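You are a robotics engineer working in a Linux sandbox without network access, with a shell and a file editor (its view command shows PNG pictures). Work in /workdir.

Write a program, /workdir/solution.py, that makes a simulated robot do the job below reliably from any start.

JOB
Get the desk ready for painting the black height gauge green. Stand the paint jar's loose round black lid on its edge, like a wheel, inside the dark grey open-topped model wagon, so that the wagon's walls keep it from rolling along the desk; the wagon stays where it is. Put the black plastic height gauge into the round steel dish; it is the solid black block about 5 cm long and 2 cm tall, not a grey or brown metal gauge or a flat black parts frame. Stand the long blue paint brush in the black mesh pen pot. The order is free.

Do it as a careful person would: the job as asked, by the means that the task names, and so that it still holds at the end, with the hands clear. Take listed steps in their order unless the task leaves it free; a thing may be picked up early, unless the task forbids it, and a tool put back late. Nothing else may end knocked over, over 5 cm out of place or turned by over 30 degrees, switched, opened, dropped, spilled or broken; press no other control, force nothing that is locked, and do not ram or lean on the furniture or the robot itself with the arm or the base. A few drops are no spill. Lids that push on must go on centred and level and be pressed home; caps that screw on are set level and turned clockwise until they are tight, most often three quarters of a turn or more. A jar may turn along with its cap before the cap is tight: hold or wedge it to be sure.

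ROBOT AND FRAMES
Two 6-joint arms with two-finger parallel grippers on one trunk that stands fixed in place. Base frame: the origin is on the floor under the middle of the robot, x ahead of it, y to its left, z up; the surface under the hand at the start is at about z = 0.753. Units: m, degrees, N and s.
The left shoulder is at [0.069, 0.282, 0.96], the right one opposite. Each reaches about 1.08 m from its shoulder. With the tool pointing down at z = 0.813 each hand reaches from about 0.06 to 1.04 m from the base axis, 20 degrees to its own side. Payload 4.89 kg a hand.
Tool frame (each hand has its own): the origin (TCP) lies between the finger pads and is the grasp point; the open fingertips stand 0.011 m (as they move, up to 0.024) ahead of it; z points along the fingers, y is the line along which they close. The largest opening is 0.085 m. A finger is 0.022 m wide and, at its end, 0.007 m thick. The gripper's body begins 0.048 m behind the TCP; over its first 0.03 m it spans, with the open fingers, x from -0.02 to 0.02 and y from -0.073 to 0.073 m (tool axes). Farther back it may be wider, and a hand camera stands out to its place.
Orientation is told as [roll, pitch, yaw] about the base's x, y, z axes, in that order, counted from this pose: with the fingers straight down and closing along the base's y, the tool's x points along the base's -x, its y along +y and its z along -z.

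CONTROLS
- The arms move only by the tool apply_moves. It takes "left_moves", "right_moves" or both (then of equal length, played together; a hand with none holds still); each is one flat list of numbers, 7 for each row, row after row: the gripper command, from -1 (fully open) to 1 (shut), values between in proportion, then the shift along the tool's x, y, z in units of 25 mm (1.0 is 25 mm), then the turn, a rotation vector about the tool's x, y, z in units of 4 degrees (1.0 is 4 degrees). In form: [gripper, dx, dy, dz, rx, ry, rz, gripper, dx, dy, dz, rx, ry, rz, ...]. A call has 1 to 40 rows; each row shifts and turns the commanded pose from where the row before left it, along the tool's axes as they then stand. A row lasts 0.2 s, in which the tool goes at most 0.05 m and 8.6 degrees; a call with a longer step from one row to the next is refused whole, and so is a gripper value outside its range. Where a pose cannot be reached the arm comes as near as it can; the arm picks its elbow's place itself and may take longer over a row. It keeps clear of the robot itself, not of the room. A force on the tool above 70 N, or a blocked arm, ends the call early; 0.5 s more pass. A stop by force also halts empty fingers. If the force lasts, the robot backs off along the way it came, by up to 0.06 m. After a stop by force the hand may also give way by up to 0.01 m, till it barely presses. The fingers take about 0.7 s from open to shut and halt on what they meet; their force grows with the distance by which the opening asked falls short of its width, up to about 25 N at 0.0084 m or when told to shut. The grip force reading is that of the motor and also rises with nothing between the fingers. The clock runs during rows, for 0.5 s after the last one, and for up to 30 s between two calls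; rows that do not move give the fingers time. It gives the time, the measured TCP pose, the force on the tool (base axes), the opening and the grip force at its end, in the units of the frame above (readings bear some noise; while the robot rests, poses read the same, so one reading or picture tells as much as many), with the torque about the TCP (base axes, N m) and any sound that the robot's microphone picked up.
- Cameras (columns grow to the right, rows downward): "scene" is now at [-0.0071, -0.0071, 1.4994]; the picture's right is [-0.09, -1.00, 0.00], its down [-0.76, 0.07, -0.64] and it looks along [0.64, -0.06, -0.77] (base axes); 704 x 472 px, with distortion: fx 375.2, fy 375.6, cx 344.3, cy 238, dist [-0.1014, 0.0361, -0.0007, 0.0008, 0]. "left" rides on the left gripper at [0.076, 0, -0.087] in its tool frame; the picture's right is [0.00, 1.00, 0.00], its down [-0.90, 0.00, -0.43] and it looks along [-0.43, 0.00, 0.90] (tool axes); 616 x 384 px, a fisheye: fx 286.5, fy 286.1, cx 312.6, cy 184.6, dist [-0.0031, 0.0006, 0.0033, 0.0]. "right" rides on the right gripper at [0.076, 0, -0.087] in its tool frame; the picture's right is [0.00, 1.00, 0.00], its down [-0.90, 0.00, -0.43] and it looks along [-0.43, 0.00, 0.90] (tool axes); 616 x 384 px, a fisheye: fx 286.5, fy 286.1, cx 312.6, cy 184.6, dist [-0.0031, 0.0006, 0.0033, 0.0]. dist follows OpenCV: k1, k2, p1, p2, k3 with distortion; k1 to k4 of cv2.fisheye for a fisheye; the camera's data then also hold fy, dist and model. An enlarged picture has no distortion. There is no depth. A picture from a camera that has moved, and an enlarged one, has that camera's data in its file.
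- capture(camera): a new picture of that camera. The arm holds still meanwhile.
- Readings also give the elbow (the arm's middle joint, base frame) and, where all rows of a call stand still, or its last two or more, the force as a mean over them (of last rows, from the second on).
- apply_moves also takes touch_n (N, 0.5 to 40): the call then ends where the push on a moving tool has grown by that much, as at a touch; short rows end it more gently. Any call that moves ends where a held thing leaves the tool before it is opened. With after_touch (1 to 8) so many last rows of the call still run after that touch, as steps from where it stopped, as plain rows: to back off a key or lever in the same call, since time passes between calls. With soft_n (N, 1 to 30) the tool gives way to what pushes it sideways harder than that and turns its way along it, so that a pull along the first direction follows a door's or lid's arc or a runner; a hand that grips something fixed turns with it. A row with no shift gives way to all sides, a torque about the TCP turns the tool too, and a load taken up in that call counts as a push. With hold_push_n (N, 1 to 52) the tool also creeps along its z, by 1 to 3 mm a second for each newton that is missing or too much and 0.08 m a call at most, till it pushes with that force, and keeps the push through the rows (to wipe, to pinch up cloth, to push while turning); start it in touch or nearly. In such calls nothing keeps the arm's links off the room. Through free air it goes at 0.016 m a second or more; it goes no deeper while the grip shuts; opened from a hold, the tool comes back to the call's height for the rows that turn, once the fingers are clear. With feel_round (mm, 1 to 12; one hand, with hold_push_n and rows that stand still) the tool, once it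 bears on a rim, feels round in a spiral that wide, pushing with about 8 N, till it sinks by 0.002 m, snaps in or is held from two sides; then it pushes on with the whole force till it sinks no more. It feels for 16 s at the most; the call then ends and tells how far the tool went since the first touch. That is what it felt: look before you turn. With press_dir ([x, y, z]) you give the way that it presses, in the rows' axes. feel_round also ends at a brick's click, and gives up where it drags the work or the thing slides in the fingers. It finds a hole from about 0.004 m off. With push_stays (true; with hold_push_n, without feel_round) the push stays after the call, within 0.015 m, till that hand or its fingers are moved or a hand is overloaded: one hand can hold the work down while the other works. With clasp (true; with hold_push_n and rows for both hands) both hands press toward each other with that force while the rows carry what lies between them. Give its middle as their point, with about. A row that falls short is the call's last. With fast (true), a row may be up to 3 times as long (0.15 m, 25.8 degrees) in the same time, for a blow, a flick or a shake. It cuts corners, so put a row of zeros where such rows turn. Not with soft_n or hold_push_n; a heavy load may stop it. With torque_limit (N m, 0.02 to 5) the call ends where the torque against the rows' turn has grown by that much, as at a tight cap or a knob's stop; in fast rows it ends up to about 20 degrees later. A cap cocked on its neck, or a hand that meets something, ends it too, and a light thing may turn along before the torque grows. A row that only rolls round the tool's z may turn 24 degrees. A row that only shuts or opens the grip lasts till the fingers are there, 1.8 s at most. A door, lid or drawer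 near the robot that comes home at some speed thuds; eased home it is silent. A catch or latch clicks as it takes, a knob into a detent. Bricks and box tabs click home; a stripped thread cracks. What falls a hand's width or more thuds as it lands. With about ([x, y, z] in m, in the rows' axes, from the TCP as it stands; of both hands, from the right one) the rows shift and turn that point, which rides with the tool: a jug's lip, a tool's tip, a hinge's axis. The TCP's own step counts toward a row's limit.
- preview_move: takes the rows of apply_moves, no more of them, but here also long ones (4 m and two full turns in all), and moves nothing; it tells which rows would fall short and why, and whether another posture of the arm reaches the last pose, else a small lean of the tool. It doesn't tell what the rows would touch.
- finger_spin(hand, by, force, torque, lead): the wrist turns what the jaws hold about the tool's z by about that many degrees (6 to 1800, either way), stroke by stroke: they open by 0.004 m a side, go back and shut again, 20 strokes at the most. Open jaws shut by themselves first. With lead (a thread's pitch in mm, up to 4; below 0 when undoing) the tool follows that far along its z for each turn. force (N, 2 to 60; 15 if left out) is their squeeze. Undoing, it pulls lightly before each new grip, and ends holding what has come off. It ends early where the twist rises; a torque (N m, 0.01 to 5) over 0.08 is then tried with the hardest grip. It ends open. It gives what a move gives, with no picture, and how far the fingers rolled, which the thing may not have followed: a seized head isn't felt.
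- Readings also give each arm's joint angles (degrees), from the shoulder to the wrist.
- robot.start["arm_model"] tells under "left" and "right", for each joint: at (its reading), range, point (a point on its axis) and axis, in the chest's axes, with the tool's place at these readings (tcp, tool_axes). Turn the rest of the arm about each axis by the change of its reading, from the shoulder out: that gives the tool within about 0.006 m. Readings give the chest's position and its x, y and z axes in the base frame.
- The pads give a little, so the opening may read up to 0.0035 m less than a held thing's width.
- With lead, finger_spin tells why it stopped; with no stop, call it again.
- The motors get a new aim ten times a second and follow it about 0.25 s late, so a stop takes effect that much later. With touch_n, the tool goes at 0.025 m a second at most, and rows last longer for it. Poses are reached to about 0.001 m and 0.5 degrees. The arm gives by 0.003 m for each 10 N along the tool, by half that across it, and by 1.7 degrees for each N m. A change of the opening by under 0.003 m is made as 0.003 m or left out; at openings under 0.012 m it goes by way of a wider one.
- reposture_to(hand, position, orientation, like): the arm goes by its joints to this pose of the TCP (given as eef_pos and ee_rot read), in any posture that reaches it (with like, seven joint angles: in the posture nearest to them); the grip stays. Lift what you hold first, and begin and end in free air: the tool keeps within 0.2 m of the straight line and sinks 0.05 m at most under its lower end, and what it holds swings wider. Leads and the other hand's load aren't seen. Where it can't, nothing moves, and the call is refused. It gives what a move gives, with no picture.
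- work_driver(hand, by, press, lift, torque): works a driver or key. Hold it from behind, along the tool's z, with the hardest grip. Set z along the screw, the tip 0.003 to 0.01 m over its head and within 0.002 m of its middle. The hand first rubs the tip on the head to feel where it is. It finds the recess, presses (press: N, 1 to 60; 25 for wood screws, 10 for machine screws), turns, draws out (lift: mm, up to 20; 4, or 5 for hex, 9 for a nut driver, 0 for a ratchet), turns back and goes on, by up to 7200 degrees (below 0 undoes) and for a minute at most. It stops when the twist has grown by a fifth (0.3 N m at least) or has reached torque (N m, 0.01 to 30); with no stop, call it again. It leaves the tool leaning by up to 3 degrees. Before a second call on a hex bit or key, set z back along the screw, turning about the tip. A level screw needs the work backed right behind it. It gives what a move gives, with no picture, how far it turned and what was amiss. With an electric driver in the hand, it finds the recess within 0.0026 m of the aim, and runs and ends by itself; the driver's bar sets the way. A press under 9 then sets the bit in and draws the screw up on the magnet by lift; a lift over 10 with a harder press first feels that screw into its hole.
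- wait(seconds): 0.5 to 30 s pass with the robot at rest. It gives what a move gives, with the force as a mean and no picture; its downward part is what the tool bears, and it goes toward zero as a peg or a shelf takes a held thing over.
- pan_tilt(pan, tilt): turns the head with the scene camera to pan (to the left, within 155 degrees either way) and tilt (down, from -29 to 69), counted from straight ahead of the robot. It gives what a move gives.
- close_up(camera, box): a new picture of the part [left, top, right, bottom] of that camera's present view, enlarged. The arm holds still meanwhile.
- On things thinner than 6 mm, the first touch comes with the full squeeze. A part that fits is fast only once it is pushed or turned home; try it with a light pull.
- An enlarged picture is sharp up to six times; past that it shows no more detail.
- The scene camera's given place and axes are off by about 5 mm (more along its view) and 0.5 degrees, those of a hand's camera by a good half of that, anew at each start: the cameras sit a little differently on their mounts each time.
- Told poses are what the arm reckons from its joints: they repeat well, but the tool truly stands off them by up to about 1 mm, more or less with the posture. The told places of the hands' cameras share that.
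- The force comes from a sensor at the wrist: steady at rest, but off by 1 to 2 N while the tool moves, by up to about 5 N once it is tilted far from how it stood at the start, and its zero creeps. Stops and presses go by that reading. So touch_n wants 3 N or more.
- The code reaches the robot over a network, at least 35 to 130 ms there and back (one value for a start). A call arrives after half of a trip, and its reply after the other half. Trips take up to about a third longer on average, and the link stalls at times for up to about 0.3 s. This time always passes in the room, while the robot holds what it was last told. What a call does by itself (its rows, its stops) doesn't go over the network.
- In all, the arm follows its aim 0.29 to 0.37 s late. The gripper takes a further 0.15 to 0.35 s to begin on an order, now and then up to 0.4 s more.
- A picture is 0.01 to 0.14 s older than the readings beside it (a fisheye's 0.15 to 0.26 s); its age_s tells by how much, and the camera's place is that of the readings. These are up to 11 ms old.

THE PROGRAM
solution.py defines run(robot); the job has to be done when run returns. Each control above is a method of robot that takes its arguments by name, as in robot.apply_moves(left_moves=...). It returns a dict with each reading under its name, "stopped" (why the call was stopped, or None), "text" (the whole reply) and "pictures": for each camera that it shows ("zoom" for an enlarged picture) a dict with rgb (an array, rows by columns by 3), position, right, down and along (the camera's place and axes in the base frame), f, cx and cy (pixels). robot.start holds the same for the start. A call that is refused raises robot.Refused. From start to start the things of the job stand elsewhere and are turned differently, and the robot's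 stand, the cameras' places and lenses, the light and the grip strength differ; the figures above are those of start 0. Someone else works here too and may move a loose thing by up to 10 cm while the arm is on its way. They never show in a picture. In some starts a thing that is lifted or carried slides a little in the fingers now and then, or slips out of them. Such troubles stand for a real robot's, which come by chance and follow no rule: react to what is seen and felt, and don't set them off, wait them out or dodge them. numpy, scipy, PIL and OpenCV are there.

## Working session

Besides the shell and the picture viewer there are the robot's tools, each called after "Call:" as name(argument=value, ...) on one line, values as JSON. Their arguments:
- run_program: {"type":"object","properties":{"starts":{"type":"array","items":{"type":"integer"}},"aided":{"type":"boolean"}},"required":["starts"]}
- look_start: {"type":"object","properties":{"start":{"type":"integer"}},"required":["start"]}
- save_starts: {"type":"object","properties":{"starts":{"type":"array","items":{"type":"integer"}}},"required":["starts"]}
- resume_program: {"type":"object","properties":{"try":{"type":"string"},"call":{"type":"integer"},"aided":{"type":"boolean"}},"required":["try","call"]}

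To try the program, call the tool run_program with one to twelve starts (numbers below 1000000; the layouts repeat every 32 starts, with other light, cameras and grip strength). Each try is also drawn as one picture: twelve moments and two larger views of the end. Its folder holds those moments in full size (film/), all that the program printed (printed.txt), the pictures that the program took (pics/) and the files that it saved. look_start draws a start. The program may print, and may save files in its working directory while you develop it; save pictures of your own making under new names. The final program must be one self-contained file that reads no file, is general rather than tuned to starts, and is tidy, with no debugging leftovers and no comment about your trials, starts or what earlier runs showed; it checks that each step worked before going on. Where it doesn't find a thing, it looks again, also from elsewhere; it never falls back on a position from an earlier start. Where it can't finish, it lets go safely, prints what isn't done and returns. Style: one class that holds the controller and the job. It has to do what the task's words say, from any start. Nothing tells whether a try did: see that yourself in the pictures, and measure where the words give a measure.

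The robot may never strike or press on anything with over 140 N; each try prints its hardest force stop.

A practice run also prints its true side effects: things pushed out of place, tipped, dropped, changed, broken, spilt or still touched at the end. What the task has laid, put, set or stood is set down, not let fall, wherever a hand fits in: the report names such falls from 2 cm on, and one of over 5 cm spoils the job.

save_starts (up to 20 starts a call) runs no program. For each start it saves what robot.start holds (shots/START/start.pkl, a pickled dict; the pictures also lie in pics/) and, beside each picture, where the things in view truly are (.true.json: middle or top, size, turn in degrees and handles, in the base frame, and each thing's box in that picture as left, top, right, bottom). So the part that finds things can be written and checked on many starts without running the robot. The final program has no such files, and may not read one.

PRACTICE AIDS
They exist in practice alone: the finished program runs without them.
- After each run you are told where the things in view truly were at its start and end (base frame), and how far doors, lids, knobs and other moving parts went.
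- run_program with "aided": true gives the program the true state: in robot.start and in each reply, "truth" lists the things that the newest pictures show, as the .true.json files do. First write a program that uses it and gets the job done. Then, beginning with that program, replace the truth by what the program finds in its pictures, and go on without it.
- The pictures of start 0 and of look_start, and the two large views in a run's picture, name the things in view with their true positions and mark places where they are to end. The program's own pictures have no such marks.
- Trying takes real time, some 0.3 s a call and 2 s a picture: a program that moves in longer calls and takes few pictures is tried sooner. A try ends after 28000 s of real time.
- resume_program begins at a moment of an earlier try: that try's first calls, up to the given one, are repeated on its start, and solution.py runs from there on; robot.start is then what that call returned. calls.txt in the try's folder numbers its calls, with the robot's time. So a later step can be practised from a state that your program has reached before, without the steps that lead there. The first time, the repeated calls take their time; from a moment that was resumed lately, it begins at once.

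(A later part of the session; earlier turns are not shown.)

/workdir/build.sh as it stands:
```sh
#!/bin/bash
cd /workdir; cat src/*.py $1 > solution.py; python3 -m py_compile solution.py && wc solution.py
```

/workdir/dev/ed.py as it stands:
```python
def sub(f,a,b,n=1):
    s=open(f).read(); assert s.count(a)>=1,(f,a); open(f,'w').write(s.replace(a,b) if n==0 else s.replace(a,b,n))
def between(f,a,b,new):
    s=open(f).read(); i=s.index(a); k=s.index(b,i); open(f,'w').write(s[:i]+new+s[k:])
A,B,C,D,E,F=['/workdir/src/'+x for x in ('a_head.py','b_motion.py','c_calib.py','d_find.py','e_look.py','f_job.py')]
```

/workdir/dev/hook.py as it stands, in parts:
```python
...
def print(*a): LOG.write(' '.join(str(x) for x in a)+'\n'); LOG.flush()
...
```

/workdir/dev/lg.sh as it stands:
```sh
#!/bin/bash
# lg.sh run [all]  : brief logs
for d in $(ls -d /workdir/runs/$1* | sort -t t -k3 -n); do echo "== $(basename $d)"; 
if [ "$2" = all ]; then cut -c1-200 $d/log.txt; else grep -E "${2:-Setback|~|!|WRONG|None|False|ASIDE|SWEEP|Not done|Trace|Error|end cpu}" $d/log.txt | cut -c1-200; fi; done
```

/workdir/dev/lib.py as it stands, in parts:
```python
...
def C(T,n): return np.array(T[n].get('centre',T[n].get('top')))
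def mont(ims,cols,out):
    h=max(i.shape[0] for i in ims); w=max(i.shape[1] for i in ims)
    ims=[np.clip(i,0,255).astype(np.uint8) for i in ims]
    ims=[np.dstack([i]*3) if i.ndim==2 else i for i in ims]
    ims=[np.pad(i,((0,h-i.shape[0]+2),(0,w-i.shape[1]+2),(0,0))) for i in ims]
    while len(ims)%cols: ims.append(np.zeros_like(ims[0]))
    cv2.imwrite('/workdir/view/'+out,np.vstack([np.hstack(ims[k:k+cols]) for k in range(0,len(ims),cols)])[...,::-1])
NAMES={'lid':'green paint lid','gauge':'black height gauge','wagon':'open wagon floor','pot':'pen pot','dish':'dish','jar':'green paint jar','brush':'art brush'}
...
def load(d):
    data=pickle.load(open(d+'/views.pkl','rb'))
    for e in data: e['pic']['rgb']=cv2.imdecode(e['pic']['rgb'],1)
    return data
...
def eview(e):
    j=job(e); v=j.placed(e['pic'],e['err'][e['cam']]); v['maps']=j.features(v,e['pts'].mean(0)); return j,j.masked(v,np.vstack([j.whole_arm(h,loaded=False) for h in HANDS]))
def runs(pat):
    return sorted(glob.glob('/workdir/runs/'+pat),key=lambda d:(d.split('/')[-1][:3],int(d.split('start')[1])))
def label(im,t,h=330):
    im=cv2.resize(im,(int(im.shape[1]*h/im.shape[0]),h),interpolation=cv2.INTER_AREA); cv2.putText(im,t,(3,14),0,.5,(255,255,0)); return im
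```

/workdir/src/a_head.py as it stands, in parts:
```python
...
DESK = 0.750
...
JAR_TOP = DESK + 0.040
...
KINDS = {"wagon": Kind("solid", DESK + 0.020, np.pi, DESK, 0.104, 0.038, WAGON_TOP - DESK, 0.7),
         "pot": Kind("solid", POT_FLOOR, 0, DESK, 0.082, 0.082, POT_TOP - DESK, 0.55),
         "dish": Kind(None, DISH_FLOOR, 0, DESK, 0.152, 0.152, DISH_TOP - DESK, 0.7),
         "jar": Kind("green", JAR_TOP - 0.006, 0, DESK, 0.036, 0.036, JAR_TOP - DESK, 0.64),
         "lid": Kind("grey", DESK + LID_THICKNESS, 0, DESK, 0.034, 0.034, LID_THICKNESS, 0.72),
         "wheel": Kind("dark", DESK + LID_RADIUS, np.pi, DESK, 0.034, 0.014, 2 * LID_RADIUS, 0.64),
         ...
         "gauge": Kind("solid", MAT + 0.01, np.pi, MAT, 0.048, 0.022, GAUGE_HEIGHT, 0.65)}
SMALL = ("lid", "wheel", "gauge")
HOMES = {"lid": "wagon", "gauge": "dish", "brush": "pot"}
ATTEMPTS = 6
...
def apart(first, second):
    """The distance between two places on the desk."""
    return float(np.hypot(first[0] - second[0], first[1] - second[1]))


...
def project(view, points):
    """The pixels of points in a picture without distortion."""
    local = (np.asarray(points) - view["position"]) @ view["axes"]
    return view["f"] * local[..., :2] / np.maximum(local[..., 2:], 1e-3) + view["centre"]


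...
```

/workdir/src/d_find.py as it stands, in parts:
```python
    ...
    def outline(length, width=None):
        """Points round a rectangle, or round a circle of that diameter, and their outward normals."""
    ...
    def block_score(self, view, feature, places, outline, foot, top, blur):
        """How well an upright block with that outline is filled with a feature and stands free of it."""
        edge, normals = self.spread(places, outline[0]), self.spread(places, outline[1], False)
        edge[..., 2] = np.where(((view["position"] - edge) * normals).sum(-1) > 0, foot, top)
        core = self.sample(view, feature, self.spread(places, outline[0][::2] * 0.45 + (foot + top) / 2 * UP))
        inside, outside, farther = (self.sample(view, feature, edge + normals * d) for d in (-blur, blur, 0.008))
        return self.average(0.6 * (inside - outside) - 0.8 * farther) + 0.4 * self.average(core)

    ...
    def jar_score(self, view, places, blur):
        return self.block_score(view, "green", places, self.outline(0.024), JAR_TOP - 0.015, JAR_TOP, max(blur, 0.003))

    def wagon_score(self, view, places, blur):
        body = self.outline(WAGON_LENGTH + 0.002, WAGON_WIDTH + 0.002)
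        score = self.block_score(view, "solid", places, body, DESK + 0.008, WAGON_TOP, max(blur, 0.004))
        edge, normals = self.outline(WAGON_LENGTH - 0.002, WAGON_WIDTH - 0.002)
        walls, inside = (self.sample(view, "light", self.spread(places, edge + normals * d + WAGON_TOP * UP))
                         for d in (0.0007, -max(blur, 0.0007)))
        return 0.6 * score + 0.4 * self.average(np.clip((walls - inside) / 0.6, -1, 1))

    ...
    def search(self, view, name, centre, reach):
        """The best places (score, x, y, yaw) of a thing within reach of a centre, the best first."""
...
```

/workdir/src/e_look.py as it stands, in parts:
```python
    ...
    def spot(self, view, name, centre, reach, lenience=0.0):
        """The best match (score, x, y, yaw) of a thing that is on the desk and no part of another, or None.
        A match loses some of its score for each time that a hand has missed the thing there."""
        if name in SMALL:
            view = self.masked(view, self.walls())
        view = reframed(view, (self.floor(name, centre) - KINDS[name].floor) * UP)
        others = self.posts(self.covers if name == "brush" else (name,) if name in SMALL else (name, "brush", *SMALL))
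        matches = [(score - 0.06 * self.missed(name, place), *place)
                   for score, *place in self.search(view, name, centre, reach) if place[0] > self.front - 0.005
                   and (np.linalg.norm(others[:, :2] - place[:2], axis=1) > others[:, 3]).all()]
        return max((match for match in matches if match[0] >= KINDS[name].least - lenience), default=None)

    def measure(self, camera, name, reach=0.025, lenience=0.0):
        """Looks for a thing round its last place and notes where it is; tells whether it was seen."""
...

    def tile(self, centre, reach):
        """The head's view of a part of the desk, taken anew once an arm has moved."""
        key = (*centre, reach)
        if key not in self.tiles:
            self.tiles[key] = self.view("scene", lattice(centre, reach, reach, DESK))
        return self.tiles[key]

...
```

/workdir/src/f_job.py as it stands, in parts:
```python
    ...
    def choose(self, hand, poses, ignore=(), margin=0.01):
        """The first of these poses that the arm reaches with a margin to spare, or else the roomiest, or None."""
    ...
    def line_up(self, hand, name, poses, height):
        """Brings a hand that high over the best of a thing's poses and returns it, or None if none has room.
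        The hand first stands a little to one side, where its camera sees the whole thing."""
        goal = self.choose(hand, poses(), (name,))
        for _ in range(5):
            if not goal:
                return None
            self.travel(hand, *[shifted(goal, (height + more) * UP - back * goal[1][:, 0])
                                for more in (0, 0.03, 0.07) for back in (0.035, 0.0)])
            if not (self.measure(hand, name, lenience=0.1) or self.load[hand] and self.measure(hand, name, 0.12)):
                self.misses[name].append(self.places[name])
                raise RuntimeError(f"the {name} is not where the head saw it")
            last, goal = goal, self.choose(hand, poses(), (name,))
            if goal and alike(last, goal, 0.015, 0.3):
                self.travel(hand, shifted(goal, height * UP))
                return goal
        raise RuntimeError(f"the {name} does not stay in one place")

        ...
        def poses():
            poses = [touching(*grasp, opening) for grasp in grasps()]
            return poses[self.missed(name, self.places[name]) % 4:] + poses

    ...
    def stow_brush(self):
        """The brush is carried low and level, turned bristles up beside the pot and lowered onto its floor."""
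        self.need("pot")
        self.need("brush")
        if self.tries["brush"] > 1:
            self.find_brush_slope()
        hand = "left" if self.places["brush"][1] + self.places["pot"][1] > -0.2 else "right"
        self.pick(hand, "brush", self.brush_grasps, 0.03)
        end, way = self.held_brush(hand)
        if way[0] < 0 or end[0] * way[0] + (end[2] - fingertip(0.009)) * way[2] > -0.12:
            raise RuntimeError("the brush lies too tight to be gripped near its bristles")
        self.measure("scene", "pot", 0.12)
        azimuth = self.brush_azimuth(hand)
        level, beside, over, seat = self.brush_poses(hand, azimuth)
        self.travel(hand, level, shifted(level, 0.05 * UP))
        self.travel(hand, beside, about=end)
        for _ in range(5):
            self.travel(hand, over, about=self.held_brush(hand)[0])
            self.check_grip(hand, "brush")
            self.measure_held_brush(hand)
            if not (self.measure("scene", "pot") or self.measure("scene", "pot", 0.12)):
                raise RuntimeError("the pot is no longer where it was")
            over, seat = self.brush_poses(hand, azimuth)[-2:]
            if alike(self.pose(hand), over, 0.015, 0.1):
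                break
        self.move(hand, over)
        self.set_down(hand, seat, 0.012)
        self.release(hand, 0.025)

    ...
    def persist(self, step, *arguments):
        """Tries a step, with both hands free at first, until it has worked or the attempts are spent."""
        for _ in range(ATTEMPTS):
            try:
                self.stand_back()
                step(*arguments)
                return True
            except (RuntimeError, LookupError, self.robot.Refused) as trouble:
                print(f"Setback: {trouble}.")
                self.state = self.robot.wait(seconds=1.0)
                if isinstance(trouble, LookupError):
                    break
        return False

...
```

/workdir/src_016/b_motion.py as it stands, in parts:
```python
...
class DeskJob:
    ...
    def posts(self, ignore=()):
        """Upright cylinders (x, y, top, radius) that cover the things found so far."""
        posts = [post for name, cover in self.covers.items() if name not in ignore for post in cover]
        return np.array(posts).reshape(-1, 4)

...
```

```bash
cd /workdir && python3 - <<'E'
exec(open('/workdir/dev/ed.py').read())
sub(F,'''        self.measure("scene", "pot", 0.12)
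        azimuth''','''        azimuth''')
sub(F,'''            last, goal = goal, self.choose(hand, poses(), (name,))
''','''            if not self.load[hand]:
                self.look_round(goal[0])
            last, goal = goal, self.choose(hand, poses(), (name,))
''')
sub(E,'''    def tile(self, centre, reach):''','''    def look_round(self, place):
        """Sees with the head whether someone has moved one of the larger things near a place."""
        for name in LARGE:
            if name in self.covers and apart(place, self.places[name]) < 0.3:
                self.measure("scene", name, 0.12)

    def tile(self, centre, reach):''')
sub(A,'''SMALL = ("lid", "wheel", "gauge")
''','''LARGE, SMALL = ("wagon", "pot", "dish", "jar"), ("lid", "wheel", "gauge")
''')
sub(E,'''        others = self.posts(self.covers if name == "brush" else (name,) if name in SMALL else (name, "brush", *SMALL))
''','''        others = self.posts(ignore=(name, "brush", *SMALL) if name in LARGE else (name,) if name in SMALL else KINDS)
''')
E
./build.sh "dev/hook.py"
```

```text
 1515  9765 84438 solution.py
```

Call:
run_program(starts=[64,65,66,67,68,69,70,71,72,73], aided=true)

```text
start 64: the program ran to its end; ended at 225 s after 180 calls; force stops 0; side effects: none; picture: runs/020_start64/film.png
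truly, at the start (base frame, m): green paint lid middle [0.382, 0.0, 0.755], turned -90.0 degrees; open wagon floor top [0.597, 0.081, 0.765], turned -3.0 degrees; black height gauge middle [0.72, -0.07, 0.763], turned 57.0 degrees; dish top [0.504, -0.324, 0.764], turned -31.0 degrees; art brush middle [0.475, 0.19, 0.755], turned -165.0 degrees; pen pot middle [0.517, 0.343, 0.799], turned -153.0 degrees; green paint jar middle [0.402, -0.089, 0.77], turned -147.0 degrees; steel parts dish middle [0.504, -0.324, 0.771], turned -31.0 degrees; open wagon middle [0.597, 0.081, 0.767], turned -3.0 degrees; studded height gauge middle [0.766, -0.016, 0.759], turned -82.0 degrees; scratched height gauge middle [0.745, 0.019, 0.759], turned 180.0 degrees; zip bag middle [0.813, -0.102, 0.754], its own corners [[0.786, -0.079, 0.753], [0.794, -0.131, 0.754], [0.839, -0.124, 0.754], [0.832, -0.073, 0.753]], 100% lying open; leaflet bag middle [0.832, -0.119, 0.753], its own corners [[0.792, -0.077, 0.753], [0.787, -0.155, 0.753], [0.871, -0.16, 0.753], [0.876, -0.083, 0.753]], 100% lying open; grey height gauge middle [0.786, 0.026, 0.76], turned -53.0 degrees; tweezers middle [0.703, 0.234, 0.757], turned -58.0 degrees; tweezers leg middle [0.705, 0.239, 0.757], turned to -0.0 degrees (shut 0.0, open 5.0)
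truly, at the end (base frame, m): green paint lid middle [0.597, 0.079, 0.781], turned 2.0 degrees; open wagon floor top [0.596, 0.081, 0.765], turned -3.0 degrees; black height gauge middle [0.477, -0.315, 0.774], turned 75.0 degrees; dish top [0.504, -0.324, 0.764], turned -31.0 degrees; art brush middle [0.517, 0.313, 0.847], turned -82.0 degrees; pen pot middle [0.517, 0.343, 0.799], turned -153.0 degrees
truly, parts that move: tweezers leg turns from 0 (shut) to 5 (open) degrees: -0 at the start, -0 to -0 on the way, -0 at the end; keyboard fn key slides from 0 (shut) to 4 (open) mm: -0 at the start, -0 to -0 on the way, -0 at the end; keyboard second alt key slides from 0 (shut) to 4 (open) mm: -0 at the start, -0 to -0 on the way, -0 at the end; speed knob turns from 0 (shut) to 270 (open) degrees: 0 at the start, 0 to 0 on the way, 0 at the end; direction slider slides from 0 (shut) to 18 (open) mm: 18 at the start, 18 to 18 on the way, 18 at the end; keyboard forward arrow key slides from 0 (shut) to 4 (open) mm: -0 at the start, -0 to -0 on the way, -0 at the end; ink pad lid turns from 0 (shut) to 178 (open) degrees: 178 at the start, 178 to 178 on the way, 178 at the end

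start 65: the program ran to its end; ended at 257 s after 196 calls; force stops 0; side effects: none; picture: runs/020_start65/film.png
truly, at the start (base frame, m): green paint lid middle [0.382, 0.0, 0.755], turned -90.0 degrees; open wagon floor top [0.552, 0.168, 0.765], turned -1.0 degrees; black height gauge middle [0.822, -0.244, 0.763], turned -67.0 degrees; dish top [0.548, -0.388, 0.764], turned 46.0 degrees; art brush middle [0.44, 0.25, 0.755], turned 0.0 degrees; pen pot middle [0.448, 0.32, 0.799], turned -23.0 degrees; sprue offcut middle [0.562, -0.391, 0.765], turned 81.0 degrees; steel parts dish middle [0.548, -0.388, 0.771], turned 46.0 degrees; open wagon middle [0.552, 0.168, 0.767], turned -1.0 degrees; tweezers middle [0.703, 0.234, 0.757], turned -58.0 degrees; tweezers leg middle [0.705, 0.239, 0.757], turned to -0.0 degrees (shut 0.0, open 5.0); model shunter middle [0.71, -0.535, 0.794], turned -90.0 degrees; speed knob middle [0.821, -0.562, 0.818], turned to 0.0 degrees (shut 0.0, open 270.0); desk lamp head middle [0.966, 0.179, 1.17], turned to -0.0 degrees (shut -25.0, open 50.0); cross screwdriver middle [0.82, 0.41, 0.765], turned -4.0 degrees; keyboard forward arrow key middle [0.915, -0.287, 0.773], slid to -0.0 (shut 0.0, open 0.004)
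truly, at the end (base frame, m): green paint lid middle [0.553, 0.168, 0.781], turned -2.0 degrees; open wagon floor top [0.552, 0.168, 0.765], turned -1.0 degrees; black height gauge middle [0.549, -0.354, 0.774], turned 0.0 degrees; dish top [0.548, -0.388, 0.764], turned 46.0 degrees; art brush middle [0.434, 0.342, 0.847], turned -76.0 degrees; pen pot middle [0.431, 0.372, 0.799], turned -24.0 degrees
truly, parts that move: tweezers leg turns from 0 (shut) to 5 (open) degrees: -0 at the start, -0 to -0 on the way, -0 at the end; speed knob turns from 0 (shut) to 270 (open) degrees: 0 at the start, 0 to 0 on the way, 0 at the end; desk lamp head turns from -25 (shut) to 50 (open) degrees: -0 at the start, -0 to -0 on the way, -0 at the end; keyboard forward arrow key slides from 0 (shut) to 4 (open) mm: -0 at the start, -0 to -0 on the way, -0 at the end; keyboard down arrow key slides from 0 (shut) to 4 (open) mm: -0 at the start, -0 to -0 on the way, -0 at the end; keyboard back arrow key slides from 0 (shut) to 4 (open) mm: -0 at the start, -0 to -0 on the way, -0 at the end; keyboard second ctrl key slides from 0 (shut) to 4 (open) mm: -0 at the start, -0 to -0 on the way, -0 at the end; keyboard up arrow key slides from 0 (shut) to 4 (open) mm: -0 at the start, -0 to -0 on the way, -0 at the end

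start 66: the program ran to its end; ended at 207 s after 151 calls; force stops 0; side effects: none; picture: runs/020_start66/film.png
truly, at the start (base frame, m): green paint lid middle [0.382, 0.0, 0.755], turned -90.0 degrees; open wagon floor top [0.483, 0.132, 0.765], turned -180.0 degrees; black height gauge middle [0.801, -0.231, 0.763], turned 116.0 degrees; dish top [0.504, -0.298, 0.764], turned -14.0 degrees; art brush middle [0.51, 0.446, 0.755], turned 8.0 degrees; pen pot middle [0.472, 0.253, 0.799], turned 9.0 degrees; desk lamp head middle [0.966, 0.179, 1.17], turned to -0.0 degrees (shut -25.0, open 50.0); tweezers middle [0.703, 0.234, 0.757], turned -58.0 degrees; tweezers leg middle [0.705, 0.239, 0.757], turned to -0.0 degrees (shut 0.0, open 5.0); sprue offcut middle [0.497, -0.284, 0.765], turned 6.0 degrees; steel parts dish middle [0.504, -0.298, 0.771], turned -14.0 degrees; sprue offcut middle [0.509, -0.312, 0.765], turned 21.0 degrees; green paint jar middle [0.438, -0.094, 0.77], turned -59.0 degrees; cross screwdriver middle [0.82, 0.41, 0.765], turned -4.0 degrees; open wagon middle [0.483, 0.132, 0.767], turned -180.0 degrees; pencil middle [0.86, 0.375, 0.754], turned 1.0 degrees
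truly, at the end (base frame, m): green paint lid middle [0.485, 0.132, 0.781], turned 0.0 degrees; open wagon floor top [0.483, 0.132, 0.765], turned -180.0 degrees; black height gauge middle [0.478, -0.313, 0.774], turned 120.0 degrees; dish top [0.504, -0.298, 0.764], turned -14.0 degrees; art brush middle [0.477, 0.223, 0.847], turned -87.0 degrees; pen pot middle [0.472, 0.253, 0.799], turned 9.0 degrees
truly, parts that move: desk lamp head turns from -25 (shut) to 50 (open) degrees: -0 at the start, -0 to -0 on the way, -0 at the end; tweezers leg turns from 0 (shut) to 5 (open) degrees: -0 at the start, -0 to -0 on the way, -0 at the end; keyboard second alt key slides from 0 (shut) to 4 (open) mm: -0 at the start, -0 to -0 on the way, -0 at the end; keyboard down arrow key slides from 0 (shut) to 4 (open) mm: -0 at the start, -0 to -0 on the way, -0 at the end; keyboard forward arrow key slides from 0 (shut) to 4 (open) mm: -0 at the start, -0 to -0 on the way, -0 at the end; keyboard back arrow key slides from 0 (shut) to 4 (open) mm: -0 at the start, -0 to -0 on the way, -0 at the end; keyboard second ctrl key slides from 0 (shut) to 4 (open) mm: -0 at the start, -0 to -0 on the way, -0 at the end; keyboard up arrow key slides from 0 (shut) to 4 (open) mm: -0 at the start, -0 to -0 on the way, -0 at the end

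start 67: the program ran to its end; ended at 204 s after 159 calls; force stops 0; side effects: none; picture: runs/020_start67/film.png
truly, at the start (base frame, m): green paint lid middle [0.382, 0.0, 0.755], turned -90.0 degrees; open wagon floor top [0.497, 0.074, 0.765], turned 23.0 degrees; black height gauge middle [0.662, -0.202, 0.763], turned 107.0 degrees; dish top [0.485, -0.323, 0.764], turned -55.0 degrees; art brush middle [0.441, 0.188, 0.755], turned -25.0 degrees; pen pot middle [0.599, 0.448, 0.799], turned -29.0 degrees; tweezers middle [0.703, 0.234, 0.757], turned -58.0 degrees; tweezers leg middle [0.705, 0.239, 0.757], turned to -0.0 degrees (shut 0.0, open 5.0); green paint jar middle [0.555, -0.136, 0.77], turned 136.0 degrees; desk lamp head middle [0.966, 0.179, 1.17], turned to -0.0 degrees (shut -25.0, open 50.0); cross screwdriver middle [0.82, 0.41, 0.765], turned -4.0 degrees; sprue offcut middle [0.489, -0.308, 0.765], turned -35.0 degrees; small screwdriver middle [0.74, 0.555, 0.754], turned 28.0 degrees; steel parts dish middle [0.485, -0.323, 0.771], turned -55.0 degrees; sprue offcut middle [0.48, -0.337, 0.765], turned -20.0 degrees; pencil middle [0.86, 0.375, 0.754], turned 1.0 degrees
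truly, at the end (base frame, m): green paint lid middle [0.497, 0.073, 0.781], turned 28.0 degrees; open wagon floor top [0.497, 0.074, 0.765], turned 23.0 degrees; black height gauge middle [0.455, -0.316, 0.774], turned 76.0 degrees; dish top [0.485, -0.323, 0.764], turned -55.0 degrees; art brush middle [0.601, 0.418, 0.847], turned -79.0 degrees; pen pot middle [0.599, 0.448, 0.799], turned -29.0 degrees; sprue offcut middle [0.48, -0.337, 0.765], turned -20.0 degrees; steel parts dish middle [0.485, -0.323, 0.771], turned -55.0 degrees; sprue offcut middle [0.489, -0.308, 0.765], turned -35.0 degrees
truly, parts that move: tweezers leg turns from 0 (shut) to 5 (open) degrees: -0 at the start, -0 to -0 on the way, -0 at the end; desk lamp head turns from -25 (shut) to 50 (open) degrees: -0 at the start, -0 to -0 on the way, -0 at the end; keyboard down arrow key slides from 0 (shut) to 4 (open) mm: -0 at the start, -0 to -0 on the way, -0 at the end; keyboard back arrow key slides from 0 (shut) to 4 (open) mm: -0 at the start, -0 to -0 on the way, -0 at the end; keyboard forward arrow key slides from 0 (shut) to 4 (open) mm: -0 at the start, -0 to -0 on the way, -0 at the end; speed knob turns from 0 (shut) to 270 (open) degrees: 0 at the start, 0 to 0 on the way, 0 at the end; ink pad lid turns from 0 (shut) to 178 (open) degrees: 178 at the start, 178 to 178 on the way, 178 at the end; scale tare button slides from 0 (shut) to 2 (open) mm: -0 at the start, -0 to -0 on the way, -0 at the end

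start 68: the program ran to its end; ended at 207 s after 182 calls; force stops 0; side effects: none; picture: runs/020_start68/film.png
truly, at the start (base frame, m): green paint lid middle [0.332, -0.05, 0.755], turned -90.0 degrees; open wagon floor top [0.462, -0.093, 0.765], turned -60.0 degrees; black height gauge middle [0.615, -0.205, 0.763], turned 61.0 degrees; dish top [0.503, -0.529, 0.764], turned -14.0 degrees; art brush middle [0.354, 0.354, 0.755], turned -72.0 degrees; pen pot middle [0.562, 0.433, 0.799], turned -13.0 degrees; open wagon middle [0.462, -0.093, 0.767], turned -60.0 degrees; steel parts dish middle [0.503, -0.529, 0.771], turned -14.0 degrees; sprue offcut middle [0.508, -0.543, 0.765], turned 21.0 degrees; zip bag middle [0.763, -0.152, 0.754], its own corners [[0.736, -0.129, 0.753], [0.744, -0.181, 0.754], [0.789, -0.174, 0.754], [0.782, -0.123, 0.753]], 100% lying open; model shunter middle [0.66, -0.585, 0.794], turned -90.0 degrees; leaflet bag middle [0.781, -0.169, 0.753], its own corners [[0.742, -0.127, 0.753], [0.737, -0.205, 0.753], [0.821, -0.21, 0.753], [0.826, -0.133, 0.753]], 100% lying open; green paint jar middle [0.564, -0.03, 0.77], turned 126.0 degrees; studded height gauge middle [0.716, -0.066, 0.759], turned -82.0 degrees; desk lamp head middle [0.916, 0.129, 1.17], turned to -0.0 degrees (shut -25.0, open 50.0); keyboard forward arrow key middle [0.865, -0.337, 0.773], slid to -0.0 (shut 0.0, open 0.004)
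truly, at the end (base frame, m): green paint lid middle [0.463, -0.094, 0.781], turned 120.0 degrees; open wagon floor top [0.462, -0.093, 0.765], turned -60.0 degrees; black height gauge middle [0.473, -0.542, 0.774], turned 120.0 degrees; dish top [0.503, -0.529, 0.764], turned -14.0 degrees; art brush middle [0.571, 0.404, 0.847], turned -77.0 degrees; pen pot middle [0.562, 0.433, 0.799], turned -13.0 degrees
truly, parts that move: desk lamp head turns from -25 (shut) to 50 (open) degrees: -0 at the start, -0 to -0 on the way, -0 at the end; keyboard forward arrow key slides from 0 (shut) to 4 (open) mm: -0 at the start, -0 to -0 on the way, -0 at the end; keyboard down arrow key slides from 0 (shut) to 4 (open) mm: -0 at the start, -0 to -0 on the way, -0 at the end; tweezers leg turns from 0 (shut) to 5 (open) degrees: -0 at the start, -0 to -0 on the way, -0 at the end; open wagon axle turns from 0 (shut) to 360 (open) degrees: -0 at the start, -0 to -0 on the way, -0 at the end; speed knob turns from 0 (shut) to 270 (open) degrees: 0 at the start, 0 to 0 on the way, 0 at the end; direction slider slides from 0 (shut) to 18 (open) mm: 18 at the start, 18 to 18 on the way, 18 at the end; throttle power key slides from 0 (shut) to 2 (open) mm: -0 at the start, -0 to -0 on the way, -0 at the end

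start 69: the program ran to its end; ended at 200 s after 155 calls; force stops 0; side effects: none; picture: runs/020_start69/film.png
truly, at the start (base frame, m): green paint lid middle [0.382, 0.0, 0.755], turned -90.0 degrees; open wagon floor top [0.451, 0.251, 0.765], turned 40.0 degrees; black height gauge middle [0.772, -0.2, 0.763], turned 101.0 degrees; dish top [0.502, -0.324, 0.764], turned 132.0 degrees; art brush middle [0.434, 0.357, 0.755], turned -22.0 degrees; pen pot middle [0.582, 0.272, 0.799], turned -95.0 degrees; open wagon middle [0.451, 0.251, 0.767], turned 40.0 degrees; tweezers middle [0.703, 0.234, 0.757], turned -58.0 degrees; green paint jar middle [0.599, 0.062, 0.77], turned -51.0 degrees; tweezers leg middle [0.705, 0.239, 0.757], turned to -0.0 degrees (shut 0.0, open 5.0)
truly, at the end (base frame, m): green paint lid middle [0.451, 0.251, 0.781], turned 40.0 degrees; open wagon floor top [0.451, 0.251, 0.765], turned 40.0 degrees; black height gauge middle [0.47, -0.316, 0.774], turned 75.0 degrees; dish top [0.502, -0.324, 0.764], turned 132.0 degrees; art brush middle [0.579, 0.242, 0.847], turned -91.0 degrees; pen pot middle [0.582, 0.272, 0.799], turned -95.0 degrees
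truly, parts that move: tweezers leg turns from 0 (shut) to 5 (open) degrees: -0 at the start, -0 to -0 on the way, -0 at the end; keyboard back arrow key slides from 0 (shut) to 4 (open) mm: -0 at the start, -0 to -0 on the way, -0 at the end; keyboard down arrow key slides from 0 (shut) to 4 (open) mm: -0 at the start, -0 to -0 on the way, -0 at the end; keyboard second ctrl key slides from 0 (shut) to 4 (open) mm: -0 at the start, -0 to -0 on the way, -0 at the end; keyboard forward arrow key slides from 0 (shut) to 4 (open) mm: -0 at the start, -0 to -0 on the way, -0 at the end; keyboard menu key slides from 0 (shut) to 4 (open) mm: -0 at the start, -0 to -0 on the way, -0 at the end; keyboard fn key slides from 0 (shut) to 4 (open) mm: -0 at the start, -0 to -0 on the way, -0 at the end; keyboard up arrow key slides from 0 (shut) to 4 (open) mm: -0 at the start, -0 to -0 on the way, -0 at the end

start 70: the program ran to its end; ended at 255 s after 178 calls; force stops 0; side effects: none; picture: runs/020_start70/film.png
truly, at the start (base frame, m): green paint lid middle [0.382, 0.0, 0.755], turned -90.0 degrees; open wagon floor top [0.554, 0.02, 0.765], turned 83.0 degrees; black height gauge middle [0.686, -0.135, 0.763], turned 149.0 degrees; dish top [0.455, -0.469, 0.764], turned 95.0 degrees; art brush middle [0.439, 0.121, 0.755], turned -4.0 degrees; pen pot middle [0.54, 0.461, 0.799], turned -139.0 degrees; steel parts dish middle [0.455, -0.469, 0.771], turned 95.0 degrees; model shunter middle [0.71, -0.535, 0.794], turned -90.0 degrees; green paint jar middle [0.46, 0.045, 0.77], turned -134.0 degrees; tweezers middle [0.703, 0.234, 0.757], turned -58.0 degrees; tweezers leg middle [0.705, 0.239, 0.757], turned to -0.0 degrees (shut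 0.0, open 5.0)
truly, at the end (base frame, m): green paint lid middle [0.556, 0.02, 0.781], turned 81.0 degrees; open wagon floor top [0.554, 0.02, 0.765], turned 83.0 degrees; black height gauge middle [0.477, -0.489, 0.774], turned -136.0 degrees; dish top [0.455, -0.469, 0.764], turned 95.0 degrees; art brush middle [0.546, 0.431, 0.847], turned -72.0 degrees; pen pot middle [0.54, 0.461, 0.799], turned -139.0 degrees; steel parts dish middle [0.455, -0.469, 0.771], turned 95.0 degrees
truly, parts that move: tweezers leg turns from 0 (shut) to 5 (open) degrees: -0 at the start, -0 to -0 on the way, -0 at the end; keyboard fn key slides from 0 (shut) to 4 (open) mm: -0 at the start, -0 to -0 on the way, -0 at the end; keyboard menu key slides from 0 (shut) to 4 (open) mm: -0 at the start, -0 to -0 on the way, -0 at the end; keyboard second alt key slides from 0 (shut) to 4 (open) mm: -0 at the start, -0 to -0 on the way, -0 at the end; speed knob turns from 0 (shut) to 270 (open) degrees: 0 at the start, 0 to 0 on the way, 0 at the end; direction slider slides from 0 (shut) to 18 (open) mm: 18 at the start, 18 to 18 on the way, 18 at the end; throttle power key slides from 0 (shut) to 2 (open) mm: -0 at the start, -0 to -0 on the way, -0 at the end; ink pad lid turns from 0 (shut) to 178 (open) degrees: 178 at the start, 178 to 178 on the way, 178 at the end

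start 71: the program ran to its end; ended at 203 s after 180 calls; force stops 0; side effects: none; picture: runs/020_start71/film.png
truly, at the start (base frame, m): green paint lid middle [0.432, 0.05, 0.755], turned -90.0 degrees; open wagon floor top [0.613, 0.12, 0.765], turned -172.0 degrees; black height gauge middle [0.774, -0.186, 0.763], turned 34.0 degrees; dish top [0.499, -0.392, 0.764], turned -55.0 degrees; art brush middle [0.512, 0.13, 0.755], turned -86.0 degrees; pen pot middle [0.625, 0.413, 0.799], turned -25.0 degrees; open wagon middle [0.613, 0.12, 0.767], turned -172.0 degrees; tweezers middle [0.753, 0.284, 0.757], turned -58.0 degrees; tweezers leg middle [0.755, 0.289, 0.757], turned to -0.0 degrees (shut 0.0, open 5.0); green paint jar middle [0.468, -0.143, 0.77], turned -43.0 degrees; steel parts dish middle [0.499, -0.392, 0.771], turned -55.0 degrees; sprue offcut middle [0.494, -0.406, 0.765], turned -20.0 degrees
truly, at the end (base frame, m): green paint lid middle [0.612, 0.119, 0.781], turned 13.0 degrees; open wagon floor top [0.613, 0.12, 0.765], turned -172.0 degrees; black height gauge middle [0.466, -0.382, 0.774], turned 75.0 degrees; dish top [0.499, -0.392, 0.764], turned -55.0 degrees; art brush middle [0.627, 0.383, 0.846], turned -85.0 degrees; pen pot middle [0.625, 0.413, 0.799], turned -25.0 degrees; sprue offcut middle [0.494, -0.406, 0.765], turned -20.0 degrees; steel parts dish middle [0.499, -0.392, 0.771], turned -55.0 degrees
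truly, parts that move: tweezers leg turns from 0 (shut) to 5 (open) degrees: -0 at the start, -0 to -0 on the way, -0 at the end; keyboard second ctrl key slides from 0 (shut) to 4 (open) mm: -0 at the start, -0 to -0 on the way, -0 at the end; keyboard back arrow key slides from 0 (shut) to 4 (open) mm: -0 at the start, -0 to -0 on the way, -0 at the end; keyboard menu key slides from 0 (shut) to 4 (open) mm: -0 at the start, -0 to -0 on the way, -0 at the end; keyboard down arrow key slides from 0 (shut) to 4 (open) mm: -0 at the start, -0 to -0 on the way, -0 at the end; keyboard fn key slides from 0 (shut) to 4 (open) mm: -0 at the start, -0 to -0 on the way, -0 at the end; keyboard forward arrow key slides from 0 (shut) to 4 (open) mm: -0 at the start, -0 to -0 on the way, -0 at the end; keyboard second alt key slides from 0 (shut) to 4 (open) mm: -0 at the start, -0 to -0 on the way, -0 at the end

start 72: the program ran to its end; ended at 201 s after 155 calls; force stops 0; side effects: none; picture: runs/020_start72/film.png
truly, at the start (base frame, m): green paint lid middle [0.382, 0.05, 0.755], turned -90.0 degrees; open wagon floor top [0.42, 0.223, 0.765], turned -115.0 degrees; black height gauge middle [0.691, -0.075, 0.763], turned -22.0 degrees; dish top [0.578, -0.475, 0.764], turned 63.0 degrees; art brush middle [0.439, 0.448, 0.755], turned -17.0 degrees; pen pot middle [0.593, 0.469, 0.799], turned -1.0 degrees; green paint jar middle [0.466, -0.183, 0.77], turned 71.0 degrees; tweezers middle [0.703, 0.284, 0.757], turned -58.0 degrees; tweezers leg middle [0.705, 0.289, 0.757], turned to -0.0 degrees (shut 0.0, open 5.0); cross screwdriver middle [0.82, 0.46, 0.765], turned -4.0 degrees; small screwdriver middle [0.74, 0.605, 0.754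], turned 28.0 degrees; studded height gauge middle [0.766, 0.034, 0.759], turned -82.0 degrees; scratched height gauge middle [0.745, 0.069, 0.759], turned 180.0 degrees; rubber stamp middle [0.585, 0.69, 0.788], turned -90.0 degrees; zip bag middle [0.813, -0.052, 0.754], its own corners [[0.786, -0.029, 0.753], [0.794, -0.081, 0.754], [0.839, -0.074, 0.754], [0.832, -0.023, 0.753]], 100% lying open; grey height gauge middle [0.786, 0.076, 0.76], turned -53.0 degrees
truly, at the end (base frame, m): green paint lid middle [0.421, 0.223, 0.781], turned 64.0 degrees; open wagon floor top [0.42, 0.223, 0.765], turned -115.0 degrees; black height gauge middle [0.589, -0.501, 0.774], turned 15.0 degrees; dish top [0.578, -0.475, 0.764], turned 63.0 degrees; art brush middle [0.596, 0.439, 0.847], turned -79.0 degrees; pen pot middle [0.593, 0.469, 0.799], turned -1.0 degrees
truly, parts that move: tweezers leg turns from 0 (shut) to 5 (open) degrees: -0 at the start, -0 to -0 on the way, -0 at the end; keyboard second alt key slides from 0 (shut) to 4 (open) mm: -0 at the start, -0 to -0 on the way, -0 at the end; speed knob turns from 0 (shut) to 270 (open) degrees: 0 at the start, 0 to 0 on the way, 0 at the end; direction slider slides from 0 (shut) to 18 (open) mm: 18 at the start, 18 to 18 on the way, 18 at the end; throttle power key slides from 0 (shut) to 2 (open) mm: -0 at the start, -0 to -0 on the way, -0 at the end; model shunter axle turns from 0 (shut) to 360 (open) degrees: 0 at the start, 0 to 0 on the way, 0 at the end; ink pad lid turns from 0 (shut) to 178 (open) degrees: 178 at the start, 178 to 178 on the way, 178 at the end; desk lamp head turns from -25 (shut) to 50 (open) degrees: -0 at the start, -0 to -0 on the way, -0 at the end

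start 73: the program ran to its end; ended at 228 s after 182 calls; force stops 0; side effects: none; picture: runs/020_start73/film.png
truly, at the start (base frame, m): green paint lid middle [0.382, 0.0, 0.755], turned -90.0 degrees; open wagon floor top [0.489, 0.135, 0.765], turned -56.0 degrees; black height gauge middle [0.741, -0.146, 0.763], turned -27.0 degrees; dish top [0.499, -0.442, 0.764], turned 145.0 degrees; art brush middle [0.444, 0.378, 0.755], turned 4.0 degrees; pen pot middle [0.617, 0.422, 0.799], turned 83.0 degrees; green paint jar middle [0.602, -0.091, 0.77], turned 60.0 degrees; desk lamp head middle [0.966, 0.179, 1.17], turned to -0.0 degrees (shut -25.0, open 50.0); tweezers middle [0.703, 0.234, 0.757], turned -58.0 degrees; tweezers leg middle [0.705, 0.239, 0.757], turned to -0.0 degrees (shut 0.0, open 5.0); cross screwdriver middle [0.82, 0.41, 0.765], turned -4.0 degrees; small screwdriver middle [0.74, 0.555, 0.754], turned 28.0 degrees; rubber stamp middle [0.585, 0.64, 0.788], turned -90.0 degrees; pencil middle [0.86, 0.375, 0.754], turned 1.0 degrees
truly, at the end (base frame, m): green paint lid middle [0.49, 0.134, 0.781], turned -55.0 degrees; open wagon floor top [0.489, 0.135, 0.765], turned -56.0 degrees; black height gauge middle [0.472, -0.443, 0.774], turned -90.0 degrees; dish top [0.499, -0.442, 0.764], turned 145.0 degrees; art brush middle [0.621, 0.393, 0.847], turned -81.0 degrees; pen pot middle [0.617, 0.422, 0.799], turned 83.0 degrees; sprue offcut middle [0.499, -0.428, 0.765], turned -180.0 degrees; steel parts dish middle [0.499, -0.442, 0.771], turned 145.0 degrees
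truly, parts that move: desk lamp head turns from -25 (shut) to 50 (open) degrees: -0 at the start, -0 to -0 on the way, -0 at the end; tweezers leg turns from 0 (shut) to 5 (open) degrees: -0 at the start, -0 to -0 on the way, -0 at the end; keyboard fn key slides from 0 (shut) to 4 (open) mm: -0 at the start, -0 to -0 on the way, -0 at the end; keyboard menu key slides from 0 (shut) to 4 (open) mm: -0 at the start, -0 to -0 on the way, -0 at the end; keyboard second alt key slides from 0 (shut) to 4 (open) mm: -0 at the start, -0 to -0 on the way, -0 at the end; keyboard second ctrl key slides from 0 (shut) to 4 (open) mm: -0 at the start, -0 to -0 on the way, -0 at the end; keyboard back arrow key slides from 0 (shut) to 4 (open) mm: -0 at the start, -0 to -0 on the way, -0 at the end; speed knob turns from 0 (shut) to 270 (open) degrees: 0 at the start, 0 to 0 on the way, 0 at the end
```

```bash
cd /workdir && dev/lg.sh 020 "DROP|FREE|DRAG|SLOPE|Setback|!|WRONG|ASIDE|SWEEP|Not done|Trace|Error|line [0-9]|~|None|False|end cpu" | grep -v "see scene pot.*WRONG" | sed -E 's/Setback: //; s/ [0-9]+s\]/]/' | cut -c1-150
```

```text
== 020_start64
[51] see scene wagon None 
[52] see scene jar None 
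   ~ truth 96 pick>line_up>travel black height gauge [0.72, -0.07, 0.763] -> [0.713, -0.12, 0.763] 58.0 0
[97] see right gauge None 
the gauge is not where the head saw it.
[116] see right gauge None 
[116] see right gauge None 
[116] check gauge 2 False [0.713, -0.12, 0.763] 0
[152] see scene pot None 
   ~ slid 173 stow_brush>release>grip brush [-25.  -0.  20.] -> [-41.   2.  25.] op 0.0341
[180] end cpu 20 [([0.597, 0.079, 0.781], 93), ([0.477, -0.315, 0.774], 0), ([0.517, 0.313, 0.847], 54)]
== 020_start65
[50] see scene jar None 
   ~ slid 109 put_in>release>grip gauge [-1. -3. 14.] -> [-1.  3. 15.] op 0.0265
   ~ truth 121 pick>line_up>travel pen pot [0.448, 0.32, 0.799] -> [0.431, 0.372, 0.799] -24.0 0
the brush lies too tight to be gripped near its bristles.
[139] ASIDE left
[159] check brush 2 False [0.536, 0.007, 0.755] 0
[163] SLOPE 0 [0.536 0.008 1.559] [0.536, 0.007, 0.755] 90.0
   ~ slid 189 stow_brush>release>grip brush [-26.   1.  20.] -> [-41.   4.  28.] op 0.0347
[196] end cpu 21 [([0.553, 0.168, 0.781], 90), ([0.549, -0.354, 0.774], 0), ([0.434, 0.342, 0.847], 54)]
== 020_start66
[50] see scene jar None 
   ~ slid 144 stow_brush>release>grip brush [-21.   0.  20.] -> [-35.  -2.  30.] op 0.034
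[151] end cpu 16 [([0.485, 0.132, 0.781], 90), ([0.478, -0.313, 0.774], 0), ([0.477, 0.223, 0.847], 54)]
== 020_start67
[53] see scene wagon None 
[54] see scene jar None 
[132] see scene pot None 
   ~ slid 152 stow_brush>release>grip brush [-23.   0.  19.] -> [-41.  -2.  22.] op 0.0349
[159] end cpu 18 [([0.497, 0.073, 0.781], 93), ([0.455, -0.316, 0.774], 0), ([0.601, 0.418, 0.847], 54)]
== 020_start68
[63] see scene wagon None 
[64] see scene jar None 
   ~ slid 134 put_in>line_up>travel gauge [-6. -0. 13.] -> [-6. -3. 10.] op 0.0139
   ~ slid 140 put_in>release>grip gauge [-7. -2.  9.] -> [-6.  3. 14.] op 0.0267
   ~ slid 175 stow_brush>release>grip brush [-22.   2.  21.] -> [-38.  -0.  27.] op 0.0339
[182] end cpu 27 [([0.463, -0.094, 0.781], 90), ([0.473, -0.542, 0.774], 0), ([0.571, 0.404, 0.847], 54)]
== 020_start69
[52] see scene jar None 
   ~ slid 112 put_in>release>grip gauge [ 1.  3. 14.] -> [ 1. -3. 15.] op 0.0277
   ~ slid 148 stow_brush>release>grip brush [-11.   1.  20.] -> [-27.   1.  26.] op 0.0336
[155] end cpu 17 [([0.451, 0.251, 0.781], 90), ([0.47, -0.316, 0.774], 0), ([0.579, 0.242, 0.847], 53)]
== 020_start70
[51] see scene wagon None 
[52] see scene jar None 
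[84] check lid 1 False [0.556, 0.02, 0.781] 90
[122] see scene gauge None 
[122] check gauge 1 False [0.477, -0.489, 0.774] 0
[128] see right gauge None 
   ~ slid 160 stow_brush>release>grip brush [-62.   0.  20.] -> [-77.   0.  28.] op 0.0324
[165] check lid 1 False [0.556, 0.02, 0.781] 90
[172] see scene gauge None 
[172] check gauge 1 False [0.477, -0.489, 0.774] 0
[177] see right gauge None 
[178] end cpu 19 [([0.556, 0.02, 0.781], 90), ([0.477, -0.489, 0.774], 0), ([0.546, 0.431, 0.847], 53)]
== 020_start71
[66] see scene wagon None 
   ~ slid 139 put_in>release>grip gauge [-2. -3. 14.] -> [-2.  4. 15.] op 0.0267
[152] see scene wagon None 
   ~ slid 173 stow_brush>release>grip brush [-46.  -0.  19.] -> [-62.   3.  28.] op 0.034
[180] end cpu 24 [([0.612, 0.119, 0.781], 93), ([0.466, -0.382, 0.774], 0), ([0.627, 0.383, 0.846], 55)]
== 020_start72
[40] see scene jar None 
[41] see scene jar None 
[88] see scene jar None 
[89] see scene jar None 
   ~ truth 102 pick>take>grip black height gauge [0.691, -0.075, 0.763] -> [0.69, -0.079, 0.764] -21.0 33
   ~ slid 111 put_in>release>grip gauge [-3. -2. 14.] -> [-3.  3. 15.] op 0.0269
[115] see scene gauge 0.66 (0.576 -0.490 18) err -12.9 +10.7 +3 WRONG
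[120] see scene jar None 
[121] see scene jar None 
   ~ slid 148 stow_brush>release>grip brush [-20.   0.  20.] -> [-36.   3.  26.] op 0.0339
[154] see scene gauge 0.67 (0.578 -0.490 15) err -10.9 +11.2 +0 WRONG
[155] end cpu 18 [([0.421, 0.223, 0.781], 90), ([0.589, -0.501, 0.774], 0), ([0.596, 0.439, 0.847], 54)]
== 020_start73
[53] see scene jar None 
   ~ truth 98 pick>line_up>travel black height gauge [0.741, -0.146, 0.763] -> [0.683, -0.223, 0.763] -42.0 0
[99] see right gauge None 
the gauge is not where the head saw it.
[118] see right gauge None 
[118] see right gauge None 
[118] check gauge 2 False [0.683, -0.223, 0.763] 0
[125] see scene jar None 
   ~ slid 139 put_in>release>grip gauge [-1. -2. 17.] -> [-1.  4. 18.] op 0.0268
   ~ slid 175 stow_brush>release>grip brush [-26.  -0.  20.] -> [-43.  -1.  24.] op 0.034
[182] end cpu 20 [([0.49, 0.134, 0.781], 90), ([0.472, -0.443, 0.774], 0), ([0.621, 0.393, 0.847], 54)]
```

```bash
cd /workdir && cat > dev/t_j.py <<'E'
from lib import *
from multiprocessing import Pool
def one(d):
    data=load(d); tr=[];fa=[]; k=0; im=None
    for e in data:
        if e['cam']!='scene' or 'survey' not in e['stack']: continue
        if 'green paint jar' not in e['truth']: continue
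        c=C(e['truth'],NAMES['jar']); m=e['pts'].mean(0); w=np.ptp(e['pts'][:,0])
        if 'tile' in e['stack'] and w>0.5:
            k+=1
            if k>3: continue
            j,v=eview(e); ms=j.search(v,'jar',m,0.3)
            tr+=[x[0] for x in ms if apart(x[1:],c)<0.012][:1]; fa+=[x for x in ms if apart(x[1:],c)>0.04 and e['front']<x[1]<0.95 and abs(x[2])<0.64][:1]
        elif apart(m,c)<0.015 and im is None:
            j,v=eview(e); ms=j.search(v,'jar',m,0.025); tr.append(ms[0][0] if ms else 0)
            p=project(v,c); r=int(0.035*v['f']/np.linalg.norm(c-v['position'])); x,y=p.astype(int)
            im=np.vstack([label(v['rgb'][y-r:y+r,x-r:x+r],'%s %.2f'%(d[-2:],tr[-1]),130),np.dstack([cv2.resize(np.nan_to_num(v['maps']['green'][y-r:y+r,x-r:x+r])*255,(130,130))]*3)])
    return d,tr,max(fa) if fa else None,im
with Pool(2) as p: R=p.map(one,runs('019_*')+runs('020_*')+runs('018_*'))
for d,tr,fa,im in R: print(d[-2:],np.round([min(tr),max(tr)],2) if tr else None,np.round(fa[:3],2) if fa else None,end=' || ')
mont([r[3] for r in sorted(R,key=lambda r:min(r[1]))[:11] if r[3] is not None],11,'s.png')
E
python3 dev/t_j.py
```

```text
33 [0.87 0.95] [ 0.58  0.73 -0.58] || 35 [0.78 0.83] [ 0.58  0.72 -0.58] || 36 [0.71 0.72] [ 0.59  0.67 -0.63] || 38 [0.89 0.97] [ 0.6   0.73 -0.58] || 41 [0.65 0.66] [ 0.55  0.73 -0.58] || 43 [0.86 0.96] [ 0.49  0.77 -0.58] || 44 [0.68 0.72] [ 0.57  0.77 -0.53] || 50 [0.66 0.68] [ 0.6   0.72 -0.58] || 64 [0.91 0.99] [ 0.59  0.72 -0.58] || 65 [0.86 0.95] [0.11 0.73 0.63] || 66 [0.9  0.97] [ 0.64  0.73 -0.58] || 67 [0.81 0.83] [ 0.59  0.73 -0.58] || 68 [0.74 0.75] [ 0.61  0.67 -0.56] || 69 [0.8 0.9] [ 0.59  0.73 -0.59] || 70 [0.9  0.98] [ 0.59  0.72 -0.58] || 71 [0.92 0.97] [ 0.56  0.76 -0.45] || 72 [0.63 0.69] [ 0.57  0.72 -0.45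] || 73 [0.64 0.65] [ 0.6   0.72 -0.58] || 34 [0.89 0.96] [ 0.62  0.73 -0.58] || 39 [0.89 0.99] [ 0.57  0.77 -0.53] || 45 [0.81 0.84] [ 0.57  0.73 -0.58] || 47 [0.83 0.95] [ 0.6   0.72 -0.58] || 48 [0.73 0.74] [ 0.63  0.72 -0.56] || 51 [0.93 1.  ] [ 0.58  0.72 -0.58] || 
```

View /workdir/view/s.png

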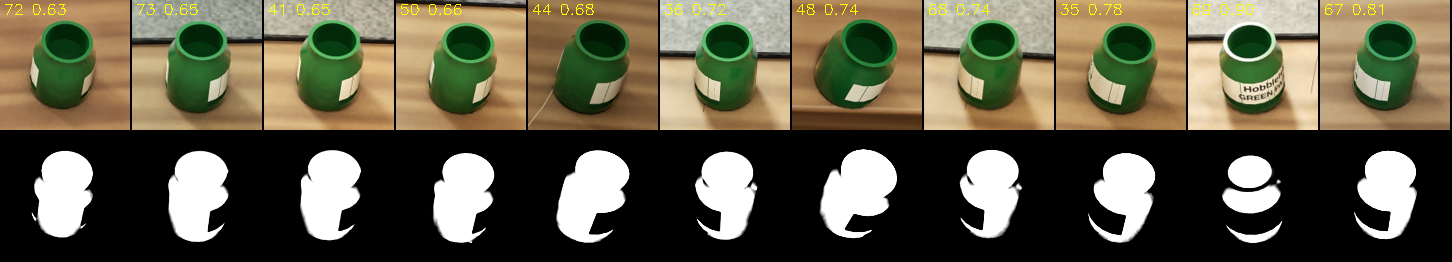

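```bash
cd /workdir && python3 - <<'E'
exec(open('/workdir/dev/ed.py').read())
between(D,'''    def jar_score(''','''    def wagon_score(''','''    def jar_score(self, view, places, blur):
        """The jar is green down to its label, or down to the desk where the label faces away."""
        return np.max([self.block_score(view, "green", places, self.outline(width), foot, JAR_TOP, max(blur, 0.003))
                       for width, foot in ((0.024, JAR_TOP - 0.015), (0.028, DESK + 0.004))], 0)

''')
E
python3 dev/t_j.py
```

```text
33 [0.87 0.95] [ 0.58  0.73 -0.58] || 35 [0.88 0.92] [ 0.58  0.72 -0.58] || 36 [0.88 0.93] [ 0.59  0.67 -0.63] || 38 [0.89 0.97] [ 0.63  0.72 -0.58] || 41 [0.92 0.93] [ 0.55  0.73 -0.58] || 43 [0.86 0.96] [ 0.49  0.77 -0.58] || 44 [0.89 0.94] [ 0.57  0.77 -0.53] || 50 [0.95 0.96] [ 0.6   0.72 -0.58] || 64 [0.91 0.99] [ 0.59  0.72 -0.58] || 65 [0.86 0.95] [0.11 0.73 0.63] || 66 [0.9  0.97] [ 0.64  0.73 -0.58] || 67 [0.92 0.96] [ 0.59  0.73 -0.58] || 68 [0.86 0.92] [ 0.61  0.67 -0.56] || 69 [0.8 0.9] [ 0.59  0.73 -0.59] || 70 [0.9  0.98] [ 0.59  0.72 -0.58] || 71 [0.91 0.97] [ 0.56  0.76 -0.45] || 72 [0.99 1.  ] [ 0.57  0.72 -0.45] || 73 [0.92 0.93] [ 0.6   0.72 -0.58] || 34 [0.89 0.96] [ 0.62  0.73 -0.58] || 39 [0.89 0.99] [ 0.57  0.77 -0.53] || 45 [0.84 0.9 ] [ 0.57  0.73 -0.58] || 47 [0.86 0.95] [ 0.6   0.72 -0.58] || 48 [0.93 0.95] [ 0.63  0.72 -0.56] || 51 [0.93 1.  ] [ 0.58  0.72 -0.58] || 
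```

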